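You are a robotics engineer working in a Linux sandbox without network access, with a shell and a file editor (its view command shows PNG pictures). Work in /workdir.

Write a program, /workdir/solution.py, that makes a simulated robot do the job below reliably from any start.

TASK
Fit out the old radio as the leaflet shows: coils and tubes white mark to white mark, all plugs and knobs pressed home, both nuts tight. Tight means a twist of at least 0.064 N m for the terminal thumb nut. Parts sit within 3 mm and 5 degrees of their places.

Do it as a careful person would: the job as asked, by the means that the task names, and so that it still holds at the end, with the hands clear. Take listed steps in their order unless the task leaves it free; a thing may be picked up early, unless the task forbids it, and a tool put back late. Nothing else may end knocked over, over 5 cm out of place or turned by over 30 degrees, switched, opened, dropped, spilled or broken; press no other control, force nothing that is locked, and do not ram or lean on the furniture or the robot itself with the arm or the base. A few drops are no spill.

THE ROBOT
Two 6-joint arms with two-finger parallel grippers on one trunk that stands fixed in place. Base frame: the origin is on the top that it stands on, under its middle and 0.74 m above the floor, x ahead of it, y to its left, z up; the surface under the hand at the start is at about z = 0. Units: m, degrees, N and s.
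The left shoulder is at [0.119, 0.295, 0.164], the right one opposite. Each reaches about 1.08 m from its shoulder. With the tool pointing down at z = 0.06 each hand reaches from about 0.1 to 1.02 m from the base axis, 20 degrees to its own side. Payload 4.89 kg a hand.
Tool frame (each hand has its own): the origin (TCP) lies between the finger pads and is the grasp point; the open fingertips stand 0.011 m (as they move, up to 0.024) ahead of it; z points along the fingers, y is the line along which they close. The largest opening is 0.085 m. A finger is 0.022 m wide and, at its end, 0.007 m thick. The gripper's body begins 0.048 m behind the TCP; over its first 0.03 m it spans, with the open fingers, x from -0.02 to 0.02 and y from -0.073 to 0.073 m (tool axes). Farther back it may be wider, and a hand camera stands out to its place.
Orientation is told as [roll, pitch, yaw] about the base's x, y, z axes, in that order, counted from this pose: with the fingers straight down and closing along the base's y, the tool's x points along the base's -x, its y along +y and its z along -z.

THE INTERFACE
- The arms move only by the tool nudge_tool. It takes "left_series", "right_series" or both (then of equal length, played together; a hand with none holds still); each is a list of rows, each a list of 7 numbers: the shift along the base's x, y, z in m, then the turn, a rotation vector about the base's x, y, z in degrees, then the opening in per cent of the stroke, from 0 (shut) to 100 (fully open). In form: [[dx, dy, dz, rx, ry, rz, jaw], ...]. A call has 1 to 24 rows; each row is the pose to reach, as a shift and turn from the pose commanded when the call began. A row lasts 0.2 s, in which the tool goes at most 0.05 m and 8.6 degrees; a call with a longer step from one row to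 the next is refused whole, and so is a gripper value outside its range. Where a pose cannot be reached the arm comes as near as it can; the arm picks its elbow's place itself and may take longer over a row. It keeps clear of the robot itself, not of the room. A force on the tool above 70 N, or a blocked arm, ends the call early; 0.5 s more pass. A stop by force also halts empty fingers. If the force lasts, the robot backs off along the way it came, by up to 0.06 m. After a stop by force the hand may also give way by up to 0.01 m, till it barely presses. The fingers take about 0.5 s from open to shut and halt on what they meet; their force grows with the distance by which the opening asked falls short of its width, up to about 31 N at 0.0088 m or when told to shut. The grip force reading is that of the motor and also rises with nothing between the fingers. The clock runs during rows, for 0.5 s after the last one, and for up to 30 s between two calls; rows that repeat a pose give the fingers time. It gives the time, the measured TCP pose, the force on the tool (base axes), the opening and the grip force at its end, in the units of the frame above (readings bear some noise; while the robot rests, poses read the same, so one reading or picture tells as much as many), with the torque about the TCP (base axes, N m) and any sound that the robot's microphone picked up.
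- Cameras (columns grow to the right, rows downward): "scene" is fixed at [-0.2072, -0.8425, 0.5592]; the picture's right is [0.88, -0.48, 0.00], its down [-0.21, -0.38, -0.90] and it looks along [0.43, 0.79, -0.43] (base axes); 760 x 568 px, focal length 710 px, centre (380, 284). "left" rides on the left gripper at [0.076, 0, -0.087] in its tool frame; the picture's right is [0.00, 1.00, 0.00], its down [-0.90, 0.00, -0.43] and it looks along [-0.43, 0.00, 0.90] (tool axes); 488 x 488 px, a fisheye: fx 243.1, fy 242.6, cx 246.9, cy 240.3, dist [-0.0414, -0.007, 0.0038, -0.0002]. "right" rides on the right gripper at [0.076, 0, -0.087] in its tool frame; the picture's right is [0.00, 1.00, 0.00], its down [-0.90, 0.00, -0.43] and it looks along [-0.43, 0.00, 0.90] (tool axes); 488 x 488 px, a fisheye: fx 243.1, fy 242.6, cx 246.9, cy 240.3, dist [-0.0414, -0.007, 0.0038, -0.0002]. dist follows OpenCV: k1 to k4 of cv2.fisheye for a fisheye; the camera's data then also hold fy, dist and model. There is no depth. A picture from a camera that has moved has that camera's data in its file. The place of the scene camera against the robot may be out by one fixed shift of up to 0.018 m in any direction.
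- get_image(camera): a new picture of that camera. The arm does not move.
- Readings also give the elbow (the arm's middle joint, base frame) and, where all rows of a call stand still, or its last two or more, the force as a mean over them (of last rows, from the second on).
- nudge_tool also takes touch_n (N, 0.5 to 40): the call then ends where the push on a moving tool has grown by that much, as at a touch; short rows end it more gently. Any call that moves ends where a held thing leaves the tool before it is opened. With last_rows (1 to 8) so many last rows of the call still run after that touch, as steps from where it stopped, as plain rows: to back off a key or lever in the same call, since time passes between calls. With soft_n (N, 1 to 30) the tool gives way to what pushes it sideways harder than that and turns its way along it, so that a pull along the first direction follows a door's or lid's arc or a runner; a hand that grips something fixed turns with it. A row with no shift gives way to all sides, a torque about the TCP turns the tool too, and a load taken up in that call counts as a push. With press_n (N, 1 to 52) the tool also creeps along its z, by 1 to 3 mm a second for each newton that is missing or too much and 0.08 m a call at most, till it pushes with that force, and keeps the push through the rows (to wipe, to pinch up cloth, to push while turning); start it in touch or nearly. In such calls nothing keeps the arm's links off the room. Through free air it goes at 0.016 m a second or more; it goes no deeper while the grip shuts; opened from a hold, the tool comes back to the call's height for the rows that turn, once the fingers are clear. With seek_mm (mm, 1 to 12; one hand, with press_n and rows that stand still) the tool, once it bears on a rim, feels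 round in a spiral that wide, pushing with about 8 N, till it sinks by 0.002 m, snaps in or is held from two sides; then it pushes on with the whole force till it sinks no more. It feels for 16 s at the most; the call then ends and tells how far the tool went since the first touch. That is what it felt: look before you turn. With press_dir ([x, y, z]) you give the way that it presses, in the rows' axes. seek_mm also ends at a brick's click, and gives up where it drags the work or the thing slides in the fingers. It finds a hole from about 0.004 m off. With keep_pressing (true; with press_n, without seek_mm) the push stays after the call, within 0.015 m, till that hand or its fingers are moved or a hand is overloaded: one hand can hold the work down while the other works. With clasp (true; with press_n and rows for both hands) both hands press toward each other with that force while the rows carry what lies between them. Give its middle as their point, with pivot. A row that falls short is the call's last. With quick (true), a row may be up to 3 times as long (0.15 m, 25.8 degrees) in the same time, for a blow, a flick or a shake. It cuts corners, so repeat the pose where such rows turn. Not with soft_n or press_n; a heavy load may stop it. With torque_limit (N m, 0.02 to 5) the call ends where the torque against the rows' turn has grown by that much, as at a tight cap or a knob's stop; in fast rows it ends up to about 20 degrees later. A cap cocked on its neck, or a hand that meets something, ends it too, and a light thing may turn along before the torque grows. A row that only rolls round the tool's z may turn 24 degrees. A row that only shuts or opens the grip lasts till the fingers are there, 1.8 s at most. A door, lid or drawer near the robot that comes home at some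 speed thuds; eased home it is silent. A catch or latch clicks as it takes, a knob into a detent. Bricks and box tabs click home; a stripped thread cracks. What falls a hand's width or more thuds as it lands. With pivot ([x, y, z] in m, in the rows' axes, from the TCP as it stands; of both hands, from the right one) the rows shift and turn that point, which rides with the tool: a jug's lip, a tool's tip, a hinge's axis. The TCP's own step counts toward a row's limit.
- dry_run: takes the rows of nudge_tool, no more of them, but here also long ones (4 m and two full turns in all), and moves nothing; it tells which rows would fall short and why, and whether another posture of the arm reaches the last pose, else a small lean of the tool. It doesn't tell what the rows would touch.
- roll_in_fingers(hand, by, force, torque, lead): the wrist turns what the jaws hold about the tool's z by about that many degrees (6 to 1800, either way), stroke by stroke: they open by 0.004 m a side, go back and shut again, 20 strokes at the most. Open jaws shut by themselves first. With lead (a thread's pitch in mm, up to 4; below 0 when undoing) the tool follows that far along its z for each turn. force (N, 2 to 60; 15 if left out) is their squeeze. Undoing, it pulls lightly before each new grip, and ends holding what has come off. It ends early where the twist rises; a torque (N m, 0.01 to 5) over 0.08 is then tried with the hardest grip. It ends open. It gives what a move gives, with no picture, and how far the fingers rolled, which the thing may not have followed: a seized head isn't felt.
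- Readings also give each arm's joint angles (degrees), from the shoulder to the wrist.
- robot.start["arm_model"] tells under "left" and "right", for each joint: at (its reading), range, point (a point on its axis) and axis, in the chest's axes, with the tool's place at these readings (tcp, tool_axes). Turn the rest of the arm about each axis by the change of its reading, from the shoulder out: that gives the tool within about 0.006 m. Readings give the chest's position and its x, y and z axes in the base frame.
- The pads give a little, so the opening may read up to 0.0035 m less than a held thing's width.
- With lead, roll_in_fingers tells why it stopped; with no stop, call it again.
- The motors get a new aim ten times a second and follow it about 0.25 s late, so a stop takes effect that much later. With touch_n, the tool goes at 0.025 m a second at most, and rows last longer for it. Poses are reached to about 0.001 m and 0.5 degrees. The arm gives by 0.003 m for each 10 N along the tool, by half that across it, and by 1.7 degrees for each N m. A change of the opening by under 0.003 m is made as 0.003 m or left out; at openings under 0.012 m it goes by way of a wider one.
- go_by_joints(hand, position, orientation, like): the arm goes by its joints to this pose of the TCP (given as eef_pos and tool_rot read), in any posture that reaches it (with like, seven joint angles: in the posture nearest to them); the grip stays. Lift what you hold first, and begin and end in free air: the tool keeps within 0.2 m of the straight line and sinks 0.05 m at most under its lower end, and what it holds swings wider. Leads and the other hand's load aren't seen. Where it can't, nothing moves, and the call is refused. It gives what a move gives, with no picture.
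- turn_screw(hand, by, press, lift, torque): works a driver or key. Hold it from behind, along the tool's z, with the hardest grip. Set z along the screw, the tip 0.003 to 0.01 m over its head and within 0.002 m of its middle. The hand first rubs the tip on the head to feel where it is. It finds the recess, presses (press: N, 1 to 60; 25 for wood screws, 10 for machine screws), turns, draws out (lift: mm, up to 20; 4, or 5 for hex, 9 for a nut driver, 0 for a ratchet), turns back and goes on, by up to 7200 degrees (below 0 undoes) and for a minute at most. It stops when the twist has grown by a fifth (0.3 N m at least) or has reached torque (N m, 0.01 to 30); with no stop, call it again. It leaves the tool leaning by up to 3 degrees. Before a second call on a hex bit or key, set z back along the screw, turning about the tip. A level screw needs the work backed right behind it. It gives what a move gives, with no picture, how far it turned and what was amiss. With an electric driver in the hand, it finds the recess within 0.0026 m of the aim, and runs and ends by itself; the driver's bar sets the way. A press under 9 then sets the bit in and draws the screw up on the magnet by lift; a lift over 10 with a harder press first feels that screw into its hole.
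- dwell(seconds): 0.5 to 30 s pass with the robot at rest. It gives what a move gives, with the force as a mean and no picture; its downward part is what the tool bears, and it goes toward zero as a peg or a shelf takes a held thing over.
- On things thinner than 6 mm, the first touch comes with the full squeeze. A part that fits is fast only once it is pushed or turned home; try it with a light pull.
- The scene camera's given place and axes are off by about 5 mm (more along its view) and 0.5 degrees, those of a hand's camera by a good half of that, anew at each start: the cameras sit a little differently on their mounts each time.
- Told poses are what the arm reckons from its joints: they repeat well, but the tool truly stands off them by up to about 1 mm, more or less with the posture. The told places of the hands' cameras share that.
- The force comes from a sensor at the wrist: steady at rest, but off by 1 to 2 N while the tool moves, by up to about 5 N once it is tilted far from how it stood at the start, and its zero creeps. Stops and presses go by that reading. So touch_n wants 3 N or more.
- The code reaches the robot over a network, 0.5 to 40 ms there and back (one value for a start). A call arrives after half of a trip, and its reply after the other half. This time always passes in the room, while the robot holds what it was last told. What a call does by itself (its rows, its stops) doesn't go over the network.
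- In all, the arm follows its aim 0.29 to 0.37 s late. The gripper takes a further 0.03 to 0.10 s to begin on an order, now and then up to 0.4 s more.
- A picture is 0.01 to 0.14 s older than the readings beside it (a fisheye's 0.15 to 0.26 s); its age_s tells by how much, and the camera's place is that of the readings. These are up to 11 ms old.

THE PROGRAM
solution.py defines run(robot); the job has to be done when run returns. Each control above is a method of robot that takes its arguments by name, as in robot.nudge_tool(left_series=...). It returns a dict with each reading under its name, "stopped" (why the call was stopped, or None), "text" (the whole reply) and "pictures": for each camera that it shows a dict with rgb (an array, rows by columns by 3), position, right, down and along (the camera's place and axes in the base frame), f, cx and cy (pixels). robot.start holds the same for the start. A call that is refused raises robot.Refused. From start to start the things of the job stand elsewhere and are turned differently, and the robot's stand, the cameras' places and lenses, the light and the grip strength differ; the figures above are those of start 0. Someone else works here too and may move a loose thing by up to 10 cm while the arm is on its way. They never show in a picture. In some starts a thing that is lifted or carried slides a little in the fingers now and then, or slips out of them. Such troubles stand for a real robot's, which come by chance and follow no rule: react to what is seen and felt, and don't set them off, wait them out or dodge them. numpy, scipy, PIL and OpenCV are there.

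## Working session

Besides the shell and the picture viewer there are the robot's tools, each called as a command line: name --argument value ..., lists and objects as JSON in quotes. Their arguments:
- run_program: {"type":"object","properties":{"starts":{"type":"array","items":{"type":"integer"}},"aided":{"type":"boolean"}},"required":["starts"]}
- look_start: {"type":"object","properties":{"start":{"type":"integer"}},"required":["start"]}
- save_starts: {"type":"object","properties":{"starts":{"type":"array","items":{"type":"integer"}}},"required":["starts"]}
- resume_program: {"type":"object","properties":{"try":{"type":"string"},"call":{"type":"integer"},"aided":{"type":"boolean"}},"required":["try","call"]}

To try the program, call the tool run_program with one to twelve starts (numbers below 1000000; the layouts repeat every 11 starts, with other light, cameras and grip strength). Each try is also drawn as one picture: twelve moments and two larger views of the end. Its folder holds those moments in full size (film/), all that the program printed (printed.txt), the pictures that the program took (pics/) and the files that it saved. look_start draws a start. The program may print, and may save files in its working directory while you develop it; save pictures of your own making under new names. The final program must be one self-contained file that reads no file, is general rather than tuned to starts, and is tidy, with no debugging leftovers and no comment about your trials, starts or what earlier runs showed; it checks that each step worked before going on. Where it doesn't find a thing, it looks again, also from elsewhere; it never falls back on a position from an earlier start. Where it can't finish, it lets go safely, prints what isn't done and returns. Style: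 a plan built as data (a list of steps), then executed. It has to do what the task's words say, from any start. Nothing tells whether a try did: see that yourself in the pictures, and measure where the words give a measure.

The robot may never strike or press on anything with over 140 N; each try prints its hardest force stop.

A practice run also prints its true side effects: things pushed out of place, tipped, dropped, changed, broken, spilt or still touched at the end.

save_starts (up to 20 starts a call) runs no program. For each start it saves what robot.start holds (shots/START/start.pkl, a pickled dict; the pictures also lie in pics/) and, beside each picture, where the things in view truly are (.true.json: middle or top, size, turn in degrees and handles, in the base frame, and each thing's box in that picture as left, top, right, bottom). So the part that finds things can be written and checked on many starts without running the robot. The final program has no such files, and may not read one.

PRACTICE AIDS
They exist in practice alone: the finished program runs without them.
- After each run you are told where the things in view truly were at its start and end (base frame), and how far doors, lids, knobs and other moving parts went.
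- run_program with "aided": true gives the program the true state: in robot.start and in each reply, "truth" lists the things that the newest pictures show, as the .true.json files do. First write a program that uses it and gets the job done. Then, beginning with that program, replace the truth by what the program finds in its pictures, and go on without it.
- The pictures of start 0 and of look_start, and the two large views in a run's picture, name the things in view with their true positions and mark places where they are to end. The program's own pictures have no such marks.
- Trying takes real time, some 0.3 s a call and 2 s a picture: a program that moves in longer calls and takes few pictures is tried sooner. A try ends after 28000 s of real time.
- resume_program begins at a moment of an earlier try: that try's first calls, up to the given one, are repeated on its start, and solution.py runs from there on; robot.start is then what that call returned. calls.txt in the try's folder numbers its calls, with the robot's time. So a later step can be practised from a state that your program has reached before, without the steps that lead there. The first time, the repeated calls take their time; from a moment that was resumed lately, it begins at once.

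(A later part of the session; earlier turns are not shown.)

```bash
cd /workdir; python3 -c "
import json,pickle
for i in range(11):
    seen={}
    for c in ['scene','left','right']:
        for t in json.load(open(f'shots/{i}/pics/000_{c}.true.json'))['things']:
            seen[(t['name'],tuple(t['centre']))]=t
    d=pickle.load(open(f'shots/{i}/start.pkl','rb'))
    print('START',i,d['left_eef_pos'],d['right_eef_pos'],d['left_tool_rot'],d['right_tool_rot'], d['pictures']['scene']['position'], d['pictures']['right']['f'],d['pictures']['left']['f'], d['pictures']['right']['rgb'].shape)
    for k in sorted(seen): 
        t=seen[k]; print('   ',t['name'],t['centre'],t['size'],t['yaw'],t['tilt'], {a:b for a,b in t.items() if a not in ('name','centre','size','yaw','tilt','box','foot_top_z')} or '')
"
```

```text
START 0 [0.5079, 0.4828, 0.3304] [0.4744, 0.0019, 0.2903] [-0.1, 0.0, 0.0] [0.0, 0.0, 0.0] [-0.2072 -0.8425  0.5592] 243.1 243.1 (488, 488, 3)
    amplifier tube [0.241, 0.393, 0.017] [0.037, 0.037, 0.105] 129.0 88 
    amplifier tube [0.433, 0.099, 0.017] [0.037, 0.037, 0.105] 117.0 88 
    amplifier tube [0.468, 0.184, 0.017] [0.037, 0.037, 0.105] -69.0 88 
    breadboard radio [0.221, -0.039, 0.033] [0.36, 0.176, 0.066] 79.0 0 
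    detector tube [0.116, 0.274, 0.017] [0.037, 0.037, 0.105] 111.0 88 
    filament knob [0.437, -0.177, 0.013] [0.042, 0.042, 0.025] 166.0 0 
    green radio coil [0.504, 0.275, 0.017] [0.036, 0.036, 0.079] 39.0 88 
    leaflet [0.622, -0.04, 0.133] [0.42, 0.193, 0.265] -90.0 0 
    red radio coil [0.44, -0.008, 0.017] [0.036, 0.036, 0.079] -123.0 88 
    terminal thumb nut [0.375, -0.221, 0.006] [0.018, 0.018, 0.011] 6.0 0 
    terminal thumb nut [0.407, -0.282, 0.006] [0.018, 0.018, 0.011] 79.0 0 
    tube holder [0.333, 0.255, 0.01] [0.12, 0.172, 0.02] -90.0 0 
    tuning dial [0.306, -0.38, 0.013] [0.07, 0.07, 0.025] 61.0 0 
    tuning dial [0.424, -0.431, 0.013] [0.07, 0.07, 0.025] -55.0 0 
START 1 [0.5417, 0.2447, 0.27] [0.5721, -0.2619, 0.3102] [0.0, 0.0, 0.0] [0.0, 0.0, 0.0] [ 0.0606 -0.8571  0.3652] 243.1 243.1 (488, 488, 3)
    amplifier tube [0.234, 0.38, 0.017] [0.037, 0.037, 0.105] -99.0 88 
    amplifier tube [0.463, 0.158, 0.017] [0.037, 0.037, 0.105] 16.0 88 
    breadboard radio [0.312, -0.053, 0.033] [0.36, 0.176, 0.066] -12.0 0 
    detector tube [0.271, 0.119, 0.017] [0.037, 0.037, 0.105] -141.0 87 
    filament knob [0.314, -0.238, 0.013] [0.042, 0.042, 0.025] 50.0 0 
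    green radio coil [0.48, 0.266, 0.017] [0.036, 0.036, 0.079] -160.0 88 
    leaflet [0.628, -0.081, 0.133] [0.42, 0.193, 0.265] -91.0 0 
    red radio coil [0.206, 0.153, 0.017] [0.036, 0.036, 0.079] 2.0 88 
    terminal thumb nut [0.164, -0.263, 0.006] [0.018, 0.018, 0.011] 89.0 0 
    terminal thumb nut [0.2, -0.204, 0.006] [0.018, 0.018, 0.011] -170.0 0 
    tube holder [0.333, 0.255, 0.01] [0.12, 0.172, 0.02] -90.0 0 
    tuning dial [0.219, -0.39, 0.013] [0.07, 0.07, 0.025] -104.0 0 
    tuning dial [0.363, -0.371, 0.013] [0.07, 0.07, 0.025] 99.0 0 
START 2 [0.4028, 0.5068, 0.3365] [0.3834, 0.0605, 0.36] [0.0, 0.0, 0.0] [0.0, 0.0, 0.0] [-0.1139  0.1585  1.0244] 243.1 243.1 (488, 488, 3)
    amplifier tube [0.079, 0.272, 0.017] [0.037, 0.037, 0.105] 101.0 88 
    amplifier tube [0.312, 0.42, 0.017] [0.037, 0.037, 0.105] -57.0 88 
    amplifier tube [0.382, 0.115, 0.017] [0.037, 0.037, 0.105] -17.0 88 
    breadboard radio [0.216, -0.018, 0.033] [0.36, 0.176, 0.066] 89.0 0 
    detector tube [0.208, 0.453, 0.017] [0.037, 0.037, 0.105] 176.0 88 
    filament knob [0.362, -0.079, 0.013] [0.042, 0.042, 0.025] -78.0 0 
    green radio coil [0.43, 0.388, 0.017] [0.036, 0.036, 0.079] -41.0 88 
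    leaflet [0.583, 0.009, 0.133] [0.42, 0.193, 0.265] -89.0 0 
    red radio coil [0.409, 0.235, 0.017] [0.036, 0.036, 0.079] 58.0 88 
    terminal thumb nut [0.14, -0.275, 0.006] [0.018, 0.018, 0.011] 175.0 0 
    terminal thumb nut [0.426, -0.122, 0.006] [0.018, 0.018, 0.011] 148.0 0 
    tube holder [0.283, 0.305, 0.01] [0.12, 0.172, 0.02] -90.0 0 
    tuning dial [0.052, -0.223, 0.013] [0.07, 0.07, 0.025] 142.0 0 
    tuning dial [0.482, -0.28, 0.013] [0.07, 0.07, 0.025] 139.0 0 
START 3 [0.5735, 0.2465, 0.3451] [0.5783, -0.2004, 0.332] [0.0, 0.0, 0.0] [0.0, 0.0, 0.0] [ 0.0797 -0.8589  0.5047] 243.1 243.1 (488, 488, 3)
    amplifier tube [0.172, 0.273, 0.017] [0.037, 0.037, 0.105] 20.0 88 
    amplifier tube [0.303, 0.38, 0.017] [0.037, 0.037, 0.105] -102.0 88 
    amplifier tube [0.473, 0.382, 0.017] [0.037, 0.037, 0.105] 94.0 88 
    breadboard radio [0.4, -0.011, 0.033] [0.36, 0.176, 0.066] 84.0 0 
    detector tube [0.492, 0.244, 0.017] [0.037, 0.037, 0.105] 149.0 88 
    filament knob [0.505, -0.375, 0.013] [0.042, 0.042, 0.025] 30.0 0 
    green radio coil [0.243, 0.133, 0.017] [0.036, 0.036, 0.079] -141.0 88 
    leaflet [0.631, -0.053, 0.133] [0.42, 0.193, 0.265] -90.0 0 
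    red radio coil [0.166, 0.138, 0.017] [0.036, 0.036, 0.079] 85.0 88 
    terminal thumb nut [0.36, -0.298, 0.006] [0.018, 0.018, 0.011] -128.0 0 
    tube holder [0.333, 0.255, 0.01] [0.12, 0.172, 0.02] -90.0 0 
    tuning dial [0.184, -0.025, 0.013] [0.07, 0.07, 0.025] -80.0 0 
    tuning dial [0.232, -0.352, 0.013] [0.07, 0.07, 0.025] 158.0 0 
START 4 [0.5396, 0.4475, 0.2975] [0.5603, -0.0303, 0.3304] [0.0, 0.0, 0.0] [0.0, -0.1, 0.1] [-0.2203 -1.0499  0.6922] 243.1 243.1 (488, 488, 3)
    amplifier tube [0.234, 0.107, 0.017] [0.037, 0.037, 0.105] 36.0 88 
    amplifier tube [0.273, 0.185, 0.017] [0.037, 0.037, 0.105] -24.0 88 
    amplifier tube [0.332, 0.267, 0.017] [0.037, 0.037, 0.105] 62.0 88 
    breadboard radio [0.404, 0.049, 0.033] [0.36, 0.176, 0.066] 92.0 0 
    detector tube [0.468, 0.476, 0.017] [0.037, 0.037, 0.105] 159.0 88 
    filament knob [0.255, -0.002, 0.013] [0.042, 0.042, 0.025] 5.0 0 
    green radio coil [0.079, 0.216, 0.017] [0.036, 0.036, 0.079] 29.0 88 
    leaflet [0.615, 0.038, 0.133] [0.42, 0.193, 0.265] -90.0 0 
    red radio coil [0.294, 0.484, 0.017] [0.036, 0.036, 0.079] -49.0 88 
    terminal thumb nut [0.442, -0.393, 0.006] [0.018, 0.018, 0.011] 132.0 0 
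    terminal thumb nut [0.465, -0.32, 0.006] [0.018, 0.018, 0.011] -17.0 0 
    tube holder [0.333, 0.355, 0.01] [0.12, 0.172, 0.02] -90.0 0 
    tuning dial [0.191, -0.317, 0.013] [0.07, 0.07, 0.025] -95.0 0 
    tuning dial [0.221, -0.108, 0.013] [0.07, 0.07, 0.025] 108.0 0 
START 5 [0.6013, 0.3515, 0.3334] [0.5463, -0.1261, 0.2631] [0.1, -0.1, 0.0] [0.0, 0.1, 0.0] [-0.0328 -0.0242  1.1553] 243.1 243.1 (488, 488, 3)
    amplifier tube [0.223, 0.378, 0.017] [0.037, 0.037, 0.105] 2.0 88 
    amplifier tube [0.313, 0.121, 0.017] [0.037, 0.037, 0.105] 107.0 87 
    amplifier tube [0.486, 0.171, 0.017] [0.037, 0.037, 0.105] 96.0 88 
    breadboard radio [0.263, -0.09, 0.033] [0.36, 0.176, 0.066] -90.0 0 
    detector tube [0.11, -0.011, 0.017] [0.037, 0.037, 0.105] 168.0 88 
    filament knob [0.396, -0.076, 0.013] [0.042, 0.042, 0.025] -166.0 0 
    green radio coil [0.379, 0.36, 0.017] [0.036, 0.036, 0.079] -161.0 88 
    leaflet [0.551, -0.136, 0.133] [0.42, 0.193, 0.265] -88.0 0 
    red radio coil [0.142, 0.162, 0.017] [0.036, 0.036, 0.079] 176.0 88 
    terminal thumb nut [0.124, -0.192, 0.006] [0.018, 0.018, 0.011] 20.0 0 
    terminal thumb nut [0.36, -0.445, 0.006] [0.018, 0.018, 0.011] -81.0 0 
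    tuning dial [0.238, -0.529, 0.013] [0.07, 0.07, 0.025] 101.0 0 
    tuning dial [0.338, -0.341, 0.013] [0.07, 0.07, 0.025] 58.0 0 
START 6 [0.5054, 0.2437, 0.3493] [0.5311, -0.1809, 0.3077] [0.0, 0.0, 0.0] [0.1, -0.1, -0.1] [ 0.0135 -0.0051  1.0847] 243.1 243.1 (488, 488, 3)
    amplifier tube [0.344, 0.476, 0.017] [0.037, 0.037, 0.105] 119.0 88 
    amplifier tube [0.444, 0.284, 0.017] [0.037, 0.037, 0.105] -41.0 88 
    amplifier tube [0.485, 0.402, 0.017] [0.037, 0.037, 0.105] -39.0 88 
    breadboard radio [0.288, 0.026, 0.033] [0.36, 0.176, 0.066] -88.0 0 
    detector tube [0.428, 0.067, 0.017] [0.037, 0.037, 0.105] 169.0 88 
    filament knob [0.474, -0.23, 0.013] [0.042, 0.042, 0.025] 29.0 0 
    green radio coil [0.136, 0.286, 0.017] [0.036, 0.036, 0.079] 155.0 88 
    leaflet [0.62, 0.066, 0.133] [0.42, 0.193, 0.265] -89.0 0 
    red radio coil [0.429, 0.171, 0.017] [0.036, 0.036, 0.079] 152.0 88 
    terminal thumb nut [0.395, -0.201, 0.006] [0.018, 0.018, 0.011] 85.0 0 
    terminal thumb nut [0.486, -0.06, 0.006] [0.018, 0.018, 0.011] 106.0 0 
    tube holder [0.333, 0.355, 0.01] [0.12, 0.172, 0.02] -90.0 0 
    tuning dial [0.234, -0.389, 0.013] [0.07, 0.07, 0.025] -70.0 0 
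    tuning dial [0.407, -0.354, 0.013] [0.07, 0.07, 0.025] 8.0 0 
START 7 [0.6067, 0.345, 0.2889] [0.5451, -0.1323, 0.3471] [0.0, 0.0, -0.1] [0.0, 0.0, 0.0] [-0.3872 -1.4225  0.8593] 243.1 243.1 (488, 488, 3)
    amplifier tube [0.178, 0.35, 0.017] [0.037, 0.037, 0.105] -37.0 88 
    amplifier tube [0.294, 0.366, 0.02] [0.037, 0.037, 0.105] 37.0 96 
    amplifier tube [0.406, 0.11, 0.017] [0.037, 0.037, 0.105] -123.0 88 
    breadboard radio [0.215, -0.075, 0.033] [0.36, 0.176, 0.066] -100.0 0 
    detector tube [0.431, -0.005, 0.017] [0.037, 0.037, 0.105] 154.0 88 
    filament knob [0.436, -0.115, 0.013] [0.042, 0.042, 0.025] -96.0 0 
    green radio coil [0.536, 0.332, 0.017] [0.036, 0.036, 0.079] 79.0 88 
    leaflet [0.622, -0.04, 0.133] [0.42, 0.193, 0.265] -90.0 0 
    red radio coil [0.114, 0.19, 0.017] [0.036, 0.036, 0.079] 55.0 88 
    terminal thumb nut [0.356, -0.462, 0.006] [0.018, 0.018, 0.011] 60.0 0 
    terminal thumb nut [0.363, -0.338, 0.006] [0.018, 0.018, 0.011] 149.0 0 
    tube holder [0.333, 0.255, 0.01] [0.12, 0.172, 0.02] -90.0 0 
    tuning dial [0.197, -0.325, 0.013] [0.07, 0.07, 0.025] 179.0 0 
    tuning dial [0.441, -0.242, 0.013] [0.07, 0.07, 0.025] -48.0 0 
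START 8 [0.5604, 0.0282, 0.2548] [0.5535, -0.4857, 0.3172] [0.0, 0.0, 0.0] [0.0, -0.1, 0.0] [ 0.018 -0.213  1.153] 243.1 243.1 (488, 488, 3)
    amplifier tube [0.194, 0.14, 0.017] [0.037, 0.037, 0.105] 141.0 88 
    amplifier tube [0.243, 0.361, 0.017] [0.037, 0.037, 0.105] -66.0 88 
    amplifier tube [0.462, 0.403, 0.017] [0.037, 0.037, 0.105] 45.0 88 
    breadboard radio [0.278, -0.077, 0.033] [0.36, 0.176, 0.066] -29.0 0 
    detector tube [0.318, 0.153, 0.021] [0.037, 0.037, 0.105] -131.0 99 
    filament knob [0.265, -0.523, 0.013] [0.042, 0.042, 0.025] 130.0 0 
    green radio coil [0.451, 0.187, 0.017] [0.036, 0.036, 0.079] -23.0 88 
    large clock wheel [0.333, -0.754, 0.028] [0.046, 0.046, 0.035] -90.0 0 
    leaflet [0.626, 0.067, 0.133] [0.42, 0.193, 0.265] -91.0 0 
    red radio coil [0.179, 0.271, 0.017] [0.036, 0.036, 0.079] 29.0 88 
    terminal thumb nut [0.449, -0.377, 0.006] [0.018, 0.018, 0.011] -174.0 0 
    terminal thumb nut [0.562, -0.356, 0.006] [0.018, 0.018, 0.011] -19.0 0 
    tube holder [0.333, 0.255, 0.01] [0.12, 0.172, 0.02] -90.0 0 
    tuning dial [0.172, -0.344, 0.013] [0.07, 0.07, 0.025] -126.0 0 
    tuning dial [0.359, -0.348, 0.013] [0.07, 0.07, 0.025] -90.0 0 
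START 9 [0.6143, 0.3604, 0.2958] [0.6534, -0.2819, 0.2718] [0.0, 0.1, -0.1] [0.0, 0.0, 0.0] [-0.2824 -1.4382  0.8336] 243.1 243.1 (488, 488, 3)
    amplifier tube [0.083, 0.168, 0.017] [0.037, 0.037, 0.105] 95.0 88 
    amplifier tube [0.175, 0.361, 0.017] [0.037, 0.037, 0.105] -67.0 88 
    amplifier tube [0.497, 0.243, 0.017] [0.037, 0.037, 0.105] 124.0 88 
    breadboard radio [0.311, -0.05, 0.033] [0.36, 0.176, 0.066] -92.0 0 
    detector tube [0.299, 0.407, 0.017] [0.037, 0.037, 0.105] -58.0 88 
    green radio coil [0.482, 0.14, 0.017] [0.036, 0.036, 0.079] 98.0 88 
    leaflet [0.632, -0.03, 0.133] [0.42, 0.193, 0.265] -90.0 0 
    red radio coil [0.546, 0.331, 0.017] [0.036, 0.036, 0.079] -100.0 88 
    terminal thumb nut [0.326, -0.326, 0.006] [0.018, 0.018, 0.011] -23.0 0 
    terminal thumb nut [0.445, -0.047, 0.006] [0.018, 0.018, 0.011] 10.0 0 
    tube holder [0.333, 0.255, 0.01] [0.12, 0.172, 0.02] -90.0 0 
    tuning dial [0.468, -0.162, 0.013] [0.07, 0.07, 0.025] -176.0 0 
    tuning dial [0.559, -0.321, 0.013] [0.07, 0.07, 0.025] -177.0 0 
START 10 [0.65, 0.3753, 0.3121] [0.5393, -0.1522, 0.3367] [0.0, 0.0, 0.0] [0.1, 0.0, 0.0] [-0.039  -0.2139  1.1297] 243.1 243.1 (488, 488, 3)
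    amplifier tube [0.086, 0.265, 0.017] [0.037, 0.037, 0.105] -54.0 88 
    amplifier tube [0.386, 0.426, 0.017] [0.037, 0.037, 0.105] -46.0 88 
    amplifier tube [0.433, 0.417, 0.017] [0.037, 0.037, 0.105] 124.0 87 
    breadboard radio [0.311, -0.028, 0.033] [0.36, 0.176, 0.066] -91.0 0 
    detector tube [0.457, 0.107, 0.017] [0.037, 0.037, 0.105] 85.0 88 
    filament knob [0.461, -0.197, 0.013] [0.042, 0.042, 0.025] -63.0 0 
    green radio coil [0.127, 0.127, 0.017] [0.036, 0.036, 0.079] 122.0 88 
    leaflet [0.622, -0.04, 0.133] [0.42, 0.193, 0.265] -90.0 0 
    red radio coil [0.518, 0.189, 0.017] [0.036, 0.036, 0.079] -22.0 88 
    terminal thumb nut [0.323, -0.284, 0.006] [0.018, 0.018, 0.011] 19.0 0 
    terminal thumb nut [0.347, -0.352, 0.006] [0.018, 0.018, 0.011] -173.0 0 
    tuning dial [0.21, -0.407, 0.013] [0.07, 0.07, 0.025] -129.0 0 
    tuning dial [0.4, -0.438, 0.013] [0.07, 0.07, 0.025] 61.0 0 
```

View /workdir/runs/002_start1/pics/000_scene.png

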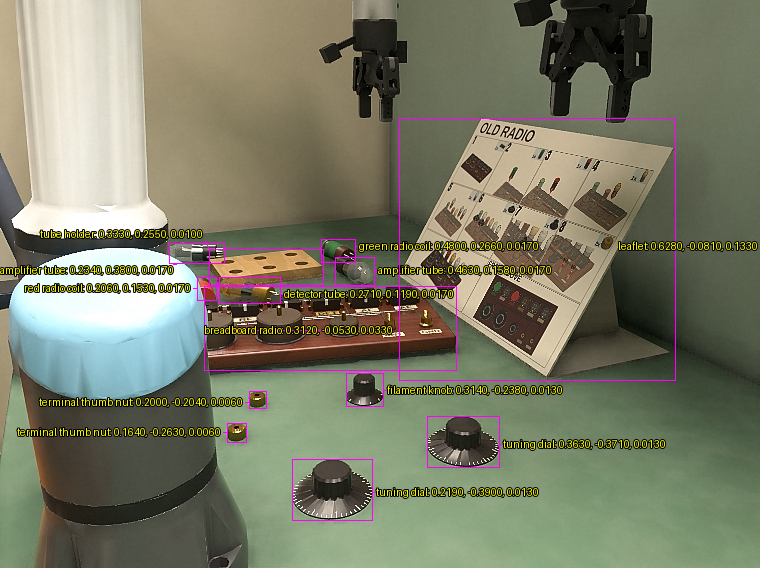

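```bash
mkdir -p /workdir/dev && cd /workdir && cat > dev/base0.py <<'EOF'
import numpy as np, cv2, pickle, time
from scipy.spatial.transform import Rotation as Rot
R0 = np.diag([-1.0, 1.0, -1.0])
def rpy_to_R(rpy): return Rot.from_euler('xyz', rpy, degrees=True).as_matrix() @ R0
def R_to_rpy(R): return Rot.from_matrix(R @ R0).as_euler('xyz', degrees=True)
def rv(v): return Rot.from_rotvec(v, degrees=True).as_matrix()
def unit(v): v=np.asarray(v,float); return v/np.linalg.norm(v)
CAM_P=np.array([0.076,0,-0.087]); 
CAM_R=np.array([[0,1,0],[-0.9035,0,-0.4286],[-0.4286,0,0.9035]]).T
class Bot:
    def __init__(s, robot):
        s.r=robot; s.last=robot.start; s.jaw={'left':100,'right':100}; s.n=0
    def pose(s,h):
        return np.array(s.last[h+'_eef_pos']), rpy_to_R(s.last[h+'_tool_rot'])
    def move(s,h,p,R=None,jaw=None,step=0.04,astep=8.0,**kw):
        p0,Ra=s.pose(h)
        if R is None: R=Ra
        if jaw is not None: s.jaw[h]=jaw
        d=np.asarray(p)-p0; w=Rot.from_matrix(R@Ra.T).as_rotvec(degrees=True)
        n=max(1,int(np.ceil(max(np.linalg.norm(d)/step,np.linalg.norm(w)/astep))))
        k=0
        while k<n:
            m=min(24,n-k)
            rows=[[*(d*(i+1)/n),*(w*(i+1)/n),s.jaw[h]] for i in range(m)]
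            rows=[[float(x) for x in r] for r in rows]
            s.last=s.r.nudge_tool(**{h+'_series':rows},**kw)
            k+=m
            if s.last['stopped']: print('stopped',s.last['stopped']); break
        return s.last
    def look_pose(s,cam,target,up):
        along=unit(np.asarray(target)-cam); right=unit(np.cross(along,up)); down=np.cross(along,right)
        Rc=np.array([right,down,along]).T
        R=Rc@CAM_R.T
        u,_,vt=np.linalg.svd(R); R=u@vt
        return np.asarray(cam)-R@CAM_P,R
    def snap(s,h,name):
        r=s.r.get_image(camera=h)
        p=r['pictures'][h]
        s.n+=1
        pickle.dump({'pic':p,'pose':s.pose(h),'truth':r.get('truth')},open(f'{name}.pkl','wb'))
        return p
EOF
cat dev/base0.py > solution.py; cat >> solution.py <<'EOF'
def run(robot):
    import os
    print(os.getcwd(), os.listdir('.'))
    b=Bot(robot)
    print(robot.start.keys())
    t=time.time()
    r=b.move('right',[0.42,0.0,0.33]); print(r['text']); print(r.keys(), list(r.get('pictures',{}).keys()), time.time()-t)
    t=time.time()
    r=robot.get_image(camera='right'); print(r['text'], r.keys(), time.time()-t)
    # leaflet: bottom edge x=0.526, top edge x~0.70,z=0.265
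    n=unit([-0.83,0,0.55])
    up=np.array([0.55,0,0.83])
    for i,(u,v) in enumerate([(0,0.15),(0.12,0.22),(0,0.22),(-0.12,0.22),(-0.12,0.13),(0,0.13),(0.12,0.13),(0.1,0.05),(-0.1,0.05)]):
        tgt=np.array([0.526,-0.04+u,0])+up*v
        dist=0.25 if i==0 else 0.16
        cam=tgt+n*dist
        p,R=b.look_pose(cam,tgt,[0,0,1])
        if v<0.1:
            cam=tgt+unit([-0.6,0,0.8])*0.16
            p,R=b.look_pose(cam,tgt,[1,0,0])
        print(i,p.round(3),R_to_rpy(R).round(1))
        b.move('right',p,R)
        print(b.last['right_eef_pos'],b.last['right_tool_rot'],b.last['right_joint angles'])
        b.snap('right',f'leaf{i}')
    b.move('right',[0.35,-0.04,0.3],R0)
    b.snap('right','top')
EOF
```

```text
(no output)
```

run_program --starts '[0]' --aided true

```text
start 0: the program ran to its end; ended at 17 s after 22 calls; force stops 0; side effects: none; picture: runs/003_start0/film.png
truly, at the start (base frame, m): breadboard radio middle [0.221, -0.039, 0.033], turned 79.0 degrees; green radio coil middle [0.504, 0.275, 0.017], turned 39.0 degrees; red radio coil middle [0.44, -0.008, 0.017], turned -123.0 degrees; detector tube middle [0.116, 0.274, 0.017], turned 111.0 degrees; amplifier tube middle [0.468, 0.184, 0.017], turned -69.0 degrees; amplifier tube middle [0.433, 0.099, 0.017], turned 117.0 degrees; amplifier tube middle [0.241, 0.393, 0.017], turned 129.0 degrees; tuning dial middle [0.306, -0.38, 0.013], turned 61.0 degrees; tuning dial middle [0.424, -0.431, 0.013], turned -55.0 degrees; filament knob middle [0.437, -0.177, 0.013], turned 166.0 degrees; terminal thumb nut middle [0.375, -0.221, 0.006], turned 6.0 degrees; terminal thumb nut middle [0.407, -0.282, 0.006], turned 79.0 degrees; leaflet middle [0.622,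 -0.04, 0.133], turned -90.0 degrees; tube holder middle [0.333, 0.255, 0.01], turned -90.0 degrees
truly, at the end (base frame, m): breadboard radio middle [0.223, -0.038, 0.033], turned 79.0 degrees; green radio coil middle [0.504, 0.275, 0.017], turned 39.0 degrees; red radio coil middle [0.44, -0.008, 0.017], turned -123.0 degrees; detector tube middle [0.116, 0.274, 0.017], turned 111.0 degrees; amplifier tube middle [0.468, 0.184, 0.017], turned -69.0 degrees; amplifier tube middle [0.433, 0.099, 0.017], turned 117.0 degrees; amplifier tube middle [0.241, 0.393, 0.017], turned 129.0 degrees; tuning dial middle [0.306, -0.38, 0.013], turned 61.0 degrees; tuning dial middle [0.424, -0.431, 0.013], turned -55.0 degrees; filament knob middle [0.437, -0.177, 0.013], turned 166.0 degrees; terminal thumb nut middle [0.375, -0.221, 0.006], turned 6.0 degrees; terminal thumb nut middle [0.407, -0.282, 0.006], turned 79.0 degrees; leaflet middle [0.622, -0.04, 0.133], turned -90.0 degrees; tube holder middle [0.333, 0.255, 0.01], turned -90.0 degrees
 'right_finger_gap', 'right_grip_force', 'right_joint angles', 'right_elbow', "right joints allow a turn about the tool's z of", 'chest position', 'chest axes', 'truth', 'pictures']) [] 1.321359634399414
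taken dict_keys(['stopped', 'text', 'taken', 'truth', 'pictures']) 1.1502695083618164
0 [ 0.475 -0.04   0.175] [  0.   81.8 180. ]
stopped stopped in row 23 (right hand): the arm was blocked (forearm on something outside); the commanded pose is now the measured one
[0.471, -0.0383, 0.1876] [51.5, 78.3, -119.2] [43.0, 37.4, 0.0, 129.5, 248.1, 123.9, 175.7]
1 [0.589 0.08  0.183] [  0.   81.8 180. ]
stopped stopped in row 2 (right hand): the arm was blocked (forearm on something outside); the commanded pose is now the measured one
[0.4719, -0.0371, 0.1871] [51.2, 78.0, -119.5] [43.0, 37.4, 0.0, 129.3, 247.6, 124.0, 175.7]
2 [ 0.589 -0.04   0.183] [  0.   81.8 180. ]
stopped stopped in row 2 (right hand): the arm was blocked (forearm on something outside); the commanded pose is now the measured one
[0.4654, -0.0377, 0.197] [51.8, 78.0, -119.0] [43.8, 35.7, 0.0, 130.0, 246.6, 124.8, 175.7]
3 [ 0.589 -0.16   0.183] [  0.   81.8 180. ]
stopped stopped in row 3 (right hand): the arm was blocked; the commanded pose is now the measured one
[0.4984, -0.0703, 0.1951] [51.2, 79.2, -121.8] [37.5, 36.4, 0.0, 130.5, 249.0, 120.8, 175.6]
4 [ 0.539 -0.16   0.109] [  0.   81.8 180. ]
stopped stopped in row 2 (right hand): the arm was blocked (forearm on something outside); the commanded pose is now the measured one
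[0.4984, -0.0709, 0.1959] [51.9, 79.5, -121.2] [37.5, 36.4, 0.0, 130.5, 249.4, 120.8, 175.6]
5 [ 0.539 -0.04   0.109] [  0.   81.8 180. ]
stopped stopped in row 2 (right hand): the arm was blocked; the commanded pose is now the measured one
[0.4983, -0.0714, 0.209] [53.1, 79.6, -120.1] [37.6, 34.4, 0.0, 130.6, 247.7, 121.0, 175.4]
6 [0.539 0.08  0.109] [  0.   81.8 180. ]
stopped stopped in row 3 (right hand): the arm was blocked; the commanded pose is now the measured one
[0.5066, -0.0504, 0.2101] [55.9, 80.1, -118.4] [39.8, 36.0, 0.0, 126.2, 245.5, 124.3, 175.6]
7 [0.499 0.06  0.062] [  0.   62.2 180. ]
[0.5067, -0.0435, 0.2003] [55.9, 79.1, -118.4] [40.6, 37.5, 0.0, 125.3, 245.3, 125.2, 175.2]
8 [ 0.499 -0.14   0.062] [  0.   62.2 180. ]
[0.5063, -0.0497, 0.1935] [53.8, 78.7, -120.9] [40.2, 38.0, 0.0, 126.0, 245.9, 125.1, 175.6]
stopped stopped in row 2 (right hand): the arm was blocked (forearm on something outside); the commanded pose is now the measured one
```

```bash
cd /workdir; ls -R runs/003_start0 | head -60; head -c 2500 runs/003_start0/printed.txt; cat runs/003_start0/calls.txt | head -30
```

```text
runs/003_start0:
calls.txt
film
film.png
leaf0.pkl
leaf1.pkl
leaf2.pkl
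leaf3.pkl
leaf4.pkl
leaf5.pkl
leaf6.pkl
leaf7.pkl
leaf8.pkl
pics
printed.txt
solution.py
top.pkl

runs/003_start0/film:
00_0s.png
01_0s.png
02_6s.png
03_6s.png
04_6s.png
05_12s.png
06_12s.png
07_17s.png
08_17s.png
09_17s.png
10_17s.png
11_17s.png

runs/003_start0/pics:
000_left.json
000_left.png
000_right.json
000_right.png
000_scene.json
000_scene.png
002_right.json
002_right.png
005_right.json
005_right.png
007_right.json
007_right.png
009_right.json
009_right.png
011_right.json
011_right.png
013_right.json
013_right.png
016_right.json
016_right.png
018_right.json
018_right.png
020_right.json
020_right.png
022_right.json
022_right.png
025_right.json
/workdir/runs/003_start0 ['.link', 'solution.py', 'printed.txt', 'pics']
dict_keys(['stopped', 'text', 'time_s', 'left_eef_pos', 'left_tool_rot', 'left_force', 'left_wrist_torque', 'left_finger_gap', 'left_grip_force', 'left_joint angles', 'left_elbow', 'right_eef_pos', 'right_tool_rot', 'right_force', 'right_wrist_torque', 'right_finger_gap', 'right_grip_force', 'right_joint angles', 'right_elbow', 'chest position', 'chest axes', 'truth', 'pictures', 'arm_model'])
time_s: 1.0
left_eef_pos: [0.5077, 0.4829, 0.3304]
left_tool_rot: [-0.1, 0.1, 0.0]
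left_force: [0.1, -0.4, -0.1]
left_wrist_torque: [0.06, 0.03, 0.0]
left_finger_gap: 0.0853
left_grip_force: 0.0
left_joint angles: [-25.3, -8.1, 0.0, 99.8, 91.7, 89.9, -25.3]
left_elbow: [0.0089, 0.388, 0.5852]
right_eef_pos: [0.4202, 0.0, 0.3302]
right_tool_rot: [0.0, -0.1, 0.0]
right_force: [-0.4, 0.0, -0.1]
right_wrist_torque: [0.02, -0.07, -0.01]
right_finger_gap: 0.0853
right_grip_force: 0.1
right_joint angles: [35.4, 6.0, 0.0, 86.2, 92.3, 90.1, 35.4]
right_elbow: [0.092, -0.3888, 0.5869]
right joints allow a turn about the tool's z of: [140.0, -210.0]
chest position: [0.0002, 0.0, 0.164]
chest axes: [[1.0, 0.0, 0.0], [0.0, 1.0, 0.0], [0.0, 0.0, 1.0]]
dict_keys(['stopped', 'text', 'time_s', 'left_eef_pos', 'left_tool_rot', 'left_force', 'left_wrist_torque', 'left_finger_gap', 'left_grip_force', 'left_joint angles', 'left_elbow', 'right_eef_pos', 'right_tool_rot', 'right_force', 'right_wrist_torque', 'right_finger_gap', 'right_grip_force', 'right_joint angles', 'right_elbow', "right joints allow a turn about the tool's z of", 'chest position', 'chest axes', 'truth', 'pictures']) [] 1.321359634399414
taken dict_keys(['stopped', 'text', 'taken', 'truth', 'pictures']) 1.1502695083618164
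0 [ 0.475 -0.04   0.175] [  0.   81.8 180. ]
stopped stopped in row 23 (right hand): the arm was blocked (forearm on something outside); the commanded pose is now the measured one
[0.471, -0.0383, 0.1876] [51.5, 78.3, -119.2] [43.0, 37.4, 0.0, 129.5, 248.1, 123.9, 175.7]
1 [0.589 0.08  0.183] [  0.   81.8 180. ]
stopped stopped in row 2 (right hand): the arm was blocked (forearm on something outside); the commanded pose is now the measured one
[0.4719, -0.0371, 0.1871] [51.2, 78.0, -119.5] [43.0, 37.4, 0.0, 129.3, 247.6, 124.0, 175.7]
2 [ 0.589 -0.04   0.183] [  0.   81.8 180. ]
stopped stopped in row 2 (right hand): the arm was blocked (forearm on something outside); the commanded pose is now the measured one
[0.4654, -0.0377, 0.1 1.0 s nudge_tool
2 1.0 s get_image
3 6.2 s nudge_tool
4 6.2 s get_image
5 7.1 s nudge_tool
6 7.1 s get_image
7 8.7 s nudge_tool
8 8.7 s get_image
9 9.8 s nudge_tool
10 9.8 s get_image
11 10.6 s nudge_tool
12 10.6 s get_image
13 12.2 s nudge_tool
14 12.2 s get_image
15 14.0 s nudge_tool
16 14.0 s get_image
17 14.8 s nudge_tool
18 14.8 s get_image
19 15.6 s nudge_tool
20 15.6 s get_image
21 17.2 s nudge_tool
22 17.2 s get_image
```

View /workdir/runs/003_start0/film.png

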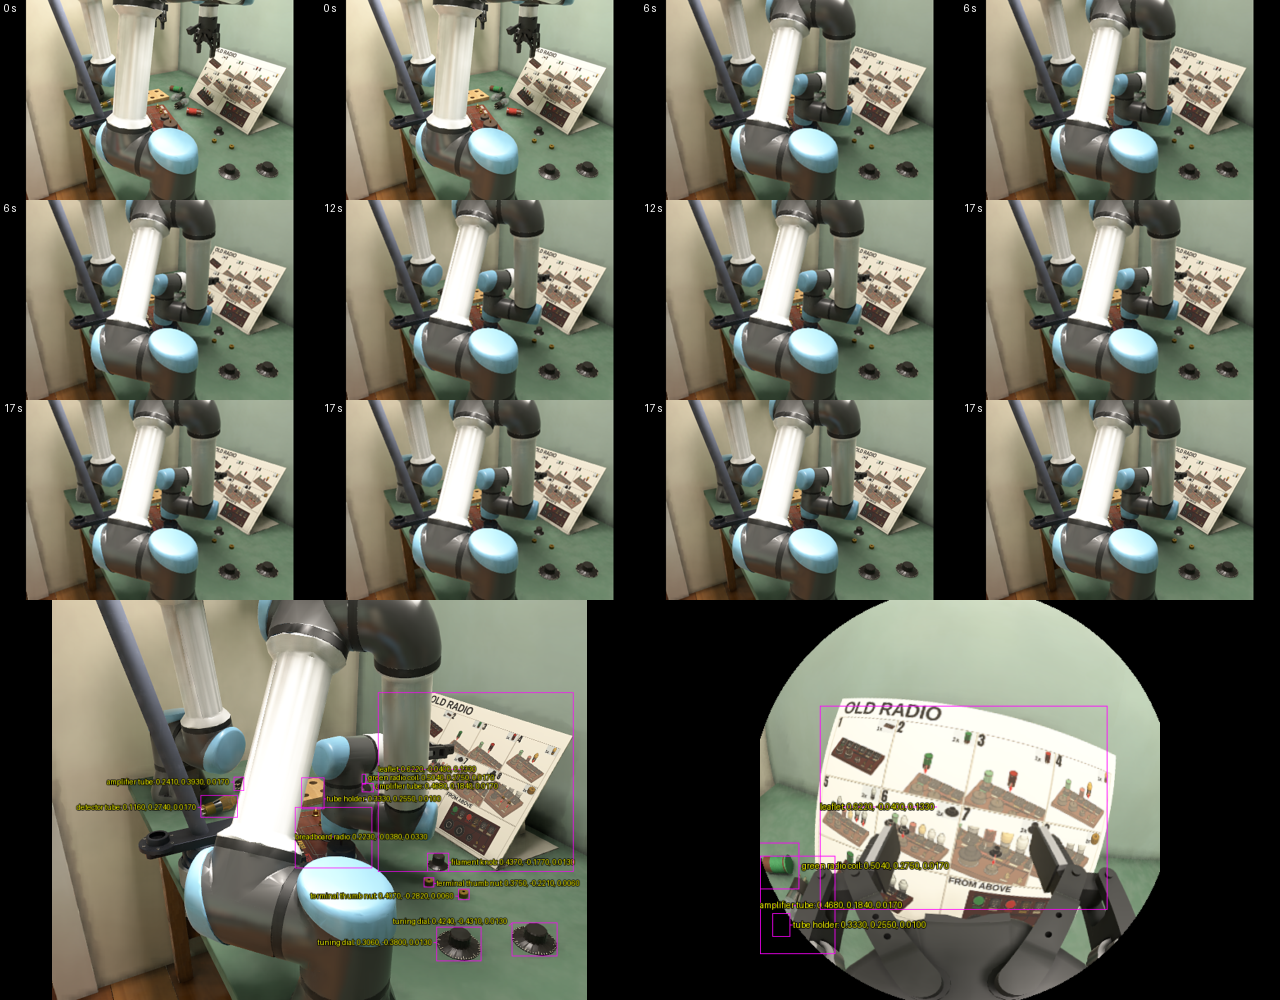

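```bash
cd /workdir; cat dev/base0.py > solution.py; cat >> solution.py <<'EOF'
def run(robot):
    b=Bot(robot)
    def view(h,tgt,dist,R,name):
        cam=np.asarray(tgt)-R@CAM_R[:,2]*dist
        # target a little above the centre
        cam=cam+R@CAM_R[:,1]*dist*0.25
        p=cam-R@CAM_P
        b.move(h,p,R)
        print(name,p.round(3),b.last[h+'_eef_pos'],b.last[h+'_tool_rot'],b.last[h+'_joint angles'])
        b.snap(h,name)
    up=np.array([0.55,0,0.83])
    R=rpy_to_R([0,-35,0])
    b.move('right',[0.45,0,0.33],R)
    for i,(u,v) in enumerate([(0.14,0.23),(0.04,0.23),(-0.05,0.23),(-0.14,0.23),(-0.14,0.13),(-0.05,0.13),(0.04,0.13),(0.14,0.13),(0.1,0.05),(-0.1,0.05)]):
        tgt=np.array([0.526,-0.04+u,0])+up*v
        view('right',tgt,0.16,R if v>0.1 else rpy_to_R([0,-20,0]),f'leaf{i}')
    b.move('right',[0.35,-0.04,0.25],R0)
    b.snap('right','top')
    b.move('right',[0.30,-0.04,0.15],R0)
    b.snap('right','top2')
    for i,y in enumerate([-0.16,-0.04,0.08]):
        b.move('right',[0.26+y*0.2,y,0.10],R0)
        b.snap('right',f'radio{i}')
    b.move('right',[0.35,0.0,0.15],R0)
    for n,(x,y) in dict(red=(0.44,-0.008),amp=(0.433,0.099),knob=(0.437,-0.177),nut=(0.375,-0.221),dial=(0.306,-0.38)).items():
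        b.move('right',[x,y,0.12],R0)
        b.move('right',[x+0.025,y,0.06],R0)
        b.snap('right',n)
        b.move('right',[x,y,0.12],R0)
    b.move('left',[0.38,0.255,0.12],R0)
    b.snap('left','holder')
EOF
```

```text
(no output)
```

run_program --starts '[0]' --aided true

```text
start 0: the program ran to its end; ended at 43 s after 54 calls; force stops 0; side effects: none; picture: runs/004_start0/film.png
truly, at the start (base frame, m): breadboard radio middle [0.221, -0.039, 0.033], turned 79.0 degrees; green radio coil middle [0.504, 0.275, 0.017], turned 39.0 degrees; red radio coil middle [0.44, -0.008, 0.017], turned -123.0 degrees; detector tube middle [0.116, 0.274, 0.017], turned 111.0 degrees; amplifier tube middle [0.468, 0.184, 0.017], turned -69.0 degrees; amplifier tube middle [0.433, 0.099, 0.017], turned 117.0 degrees; amplifier tube middle [0.241, 0.393, 0.017], turned 129.0 degrees; tuning dial middle [0.306, -0.38, 0.013], turned 61.0 degrees; tuning dial middle [0.424, -0.431, 0.013], turned -55.0 degrees; filament knob middle [0.437, -0.177, 0.013], turned 166.0 degrees; terminal thumb nut middle [0.375, -0.221, 0.006], turned 6.0 degrees; terminal thumb nut middle [0.407, -0.282, 0.006], turned 79.0 degrees; leaflet middle [0.622, -0.04, 0.133], turned -90.0 degrees; tube holder middle [0.333, 0.255, 0.01], turned -90.0 degrees
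truly, at the end (base frame, m): breadboard radio middle [0.221, -0.039, 0.033], turned 79.0 degrees; green radio coil middle [0.504, 0.275, 0.017], turned 39.0 degrees; red radio coil middle [0.44, -0.008, 0.017], turned -123.0 degrees; detector tube middle [0.116, 0.274, 0.017], turned 111.0 degrees; amplifier tube middle [0.468, 0.184, 0.017], turned -69.0 degrees; amplifier tube middle [0.433, 0.099, 0.017], turned 117.0 degrees; amplifier tube middle [0.241, 0.393, 0.017], turned 129.0 degrees; tuning dial middle [0.306, -0.38, 0.013], turned 61.0 degrees; tuning dial middle [0.424, -0.431, 0.013], turned -55.0 degrees; filament knob middle [0.437, -0.177, 0.013], turned 166.0 degrees; terminal thumb nut middle [0.375, -0.221, 0.006], turned 6.0 degrees; terminal thumb nut middle [0.407, -0.282, 0.006], turned 79.0 degrees; tube holder middle [0.333, 0.255, 0.01], turned -90.0 degrees; leaflet middle [0.622, -0.04, 0.133], turned -90.0 degrees; large clock wheel middle [0.333, -0.754, 0.028], turned -90.0 degrees; hour wheel middle [0.261, -0.754, 0.021], turned -90.0 degrees
leaf0 [0.645 0.1   0.277] [0.6449, 0.1001, 0.277] [-0.3, -35.0, 0.1] [38.2, 29.3, 0.0, 76.6, 134.5, 111.0, 32.8]
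leaf1 [0.645 0.    0.277] [0.6456, -0.0001, 0.2767] [0.0, -35.2, 0.1] [30.6, 20.1, 0.0, 90.9, 142.3, 107.1, 25.7]
leaf2 [ 0.645 -0.09   0.277] [0.6454, -0.0904, 0.2778] [0.0, -35.3, 0.1] [22.5, 13.0, 0.0, 100.7, 146.9, 102.7, 18.6]
leaf3 [ 0.645 -0.18   0.277] [0.6452, -0.1795, 0.2773] [0.2, -34.7, -0.2] [12.9, 7.0, 0.0, 108.0, 149.0, 97.2, 10.8]
leaf4 [ 0.59  -0.18   0.194] [0.5902, -0.1801, 0.1937] [-0.3, -35.2, -0.1] [14.8, 7.4, 0.0, 122.3, 163.9, 98.8, 12.3]
leaf5 [ 0.59  -0.09   0.194] [0.5904, -0.0896, 0.1939] [-0.2, -34.7, 0.2] [25.0, 13.5, 0.0, 113.8, 159.3, 104.0, 20.8]
leaf6 [0.59  0.    0.194] [0.5903, -0.0007, 0.1936] [0.3, -34.8, -0.2] [33.4, 20.3, 0.0, 104.0, 154.5, 108.1, 28.5]
leaf7 [0.59  0.1   0.194] [0.59, 0.1005, 0.1946] [0.0, -35.2, 0.1] [41.2, 28.9, 0.0, 90.1, 147.0, 112.3, 35.5]
leaf8 [0.569 0.06  0.127] [0.5684, 0.0597, 0.1271] [0.0, -20.2, 0.1] [36.4, 28.3, 0.0, 94.6, 139.4, 101.8, 34.6]
leaf9 [ 0.569 -0.14   0.127] [0.5702, -0.1403, 0.1265] [0.3, -19.7, -0.3] [17.8, 13.7, 0.0, 116.8, 149.4, 95.7, 17.1]
```

```bash
cd /workdir; cat > dev/mont.py <<'EOF'
import sys,pickle,cv2,numpy as np
def load(f):
    if f.endswith('.pkl'):
        d=pickle.load(open(f,'rb')); p=d['pic'] if 'pic' in d else d
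        return cv2.cvtColor(np.asarray(p['rgb']),cv2.COLOR_RGB2BGR)
    return cv2.imread(f)
def mont(ims,cols,out,scale=1):
    ims=[cv2.resize(i,None,fx=scale,fy=scale,interpolation=cv2.INTER_CUBIC) if scale!=1 else i for i in ims]
    h=max(i.shape[0] for i in ims); w=max(i.shape[1] for i in ims)
    ims=[cv2.copyMakeBorder(i,0,h-i.shape[0],0,w-i.shape[1],cv2.BORDER_CONSTANT) for i in ims]
    while len(ims)%cols: ims.append(np.zeros_like(ims[0]))
    cv2.imwrite(out,np.vstack([np.hstack(ims[i:i+cols]) for i in range(0,len(ims),cols)]))
if __name__=='__main__':
    out,cols,scale=sys.argv[1],int(sys.argv[2]),float(sys.argv[3])
    mont([load(f) for f in sys.argv[4:]],cols,out,scale)
EOF
python3 - <<'EOF'
import sys; sys.path.insert(0,'/workdir/dev')
from mont import *
d='/workdir/runs/004_start0/'
mont([load(d+f'leaf{i}.pkl')[60:330,100:400][::-1,::-1] for i in [0,1,2,3,7,6,5,4,8,9]],4,'/workdir/pics/m1.png',1.7)
mont([load(d+f'{n}.pkl') for n in 'top top2 radio0 radio1 radio2 holder'.split()],3,'/workdir/pics/m2.png',1.3)
mont([load(d+f'{n}.pkl')[60:330,100:400] for n in 'red amp knob nut dial'.split()],3,'/workdir/pics/m3.png',2)
EOF
```

```text
(no output)
```

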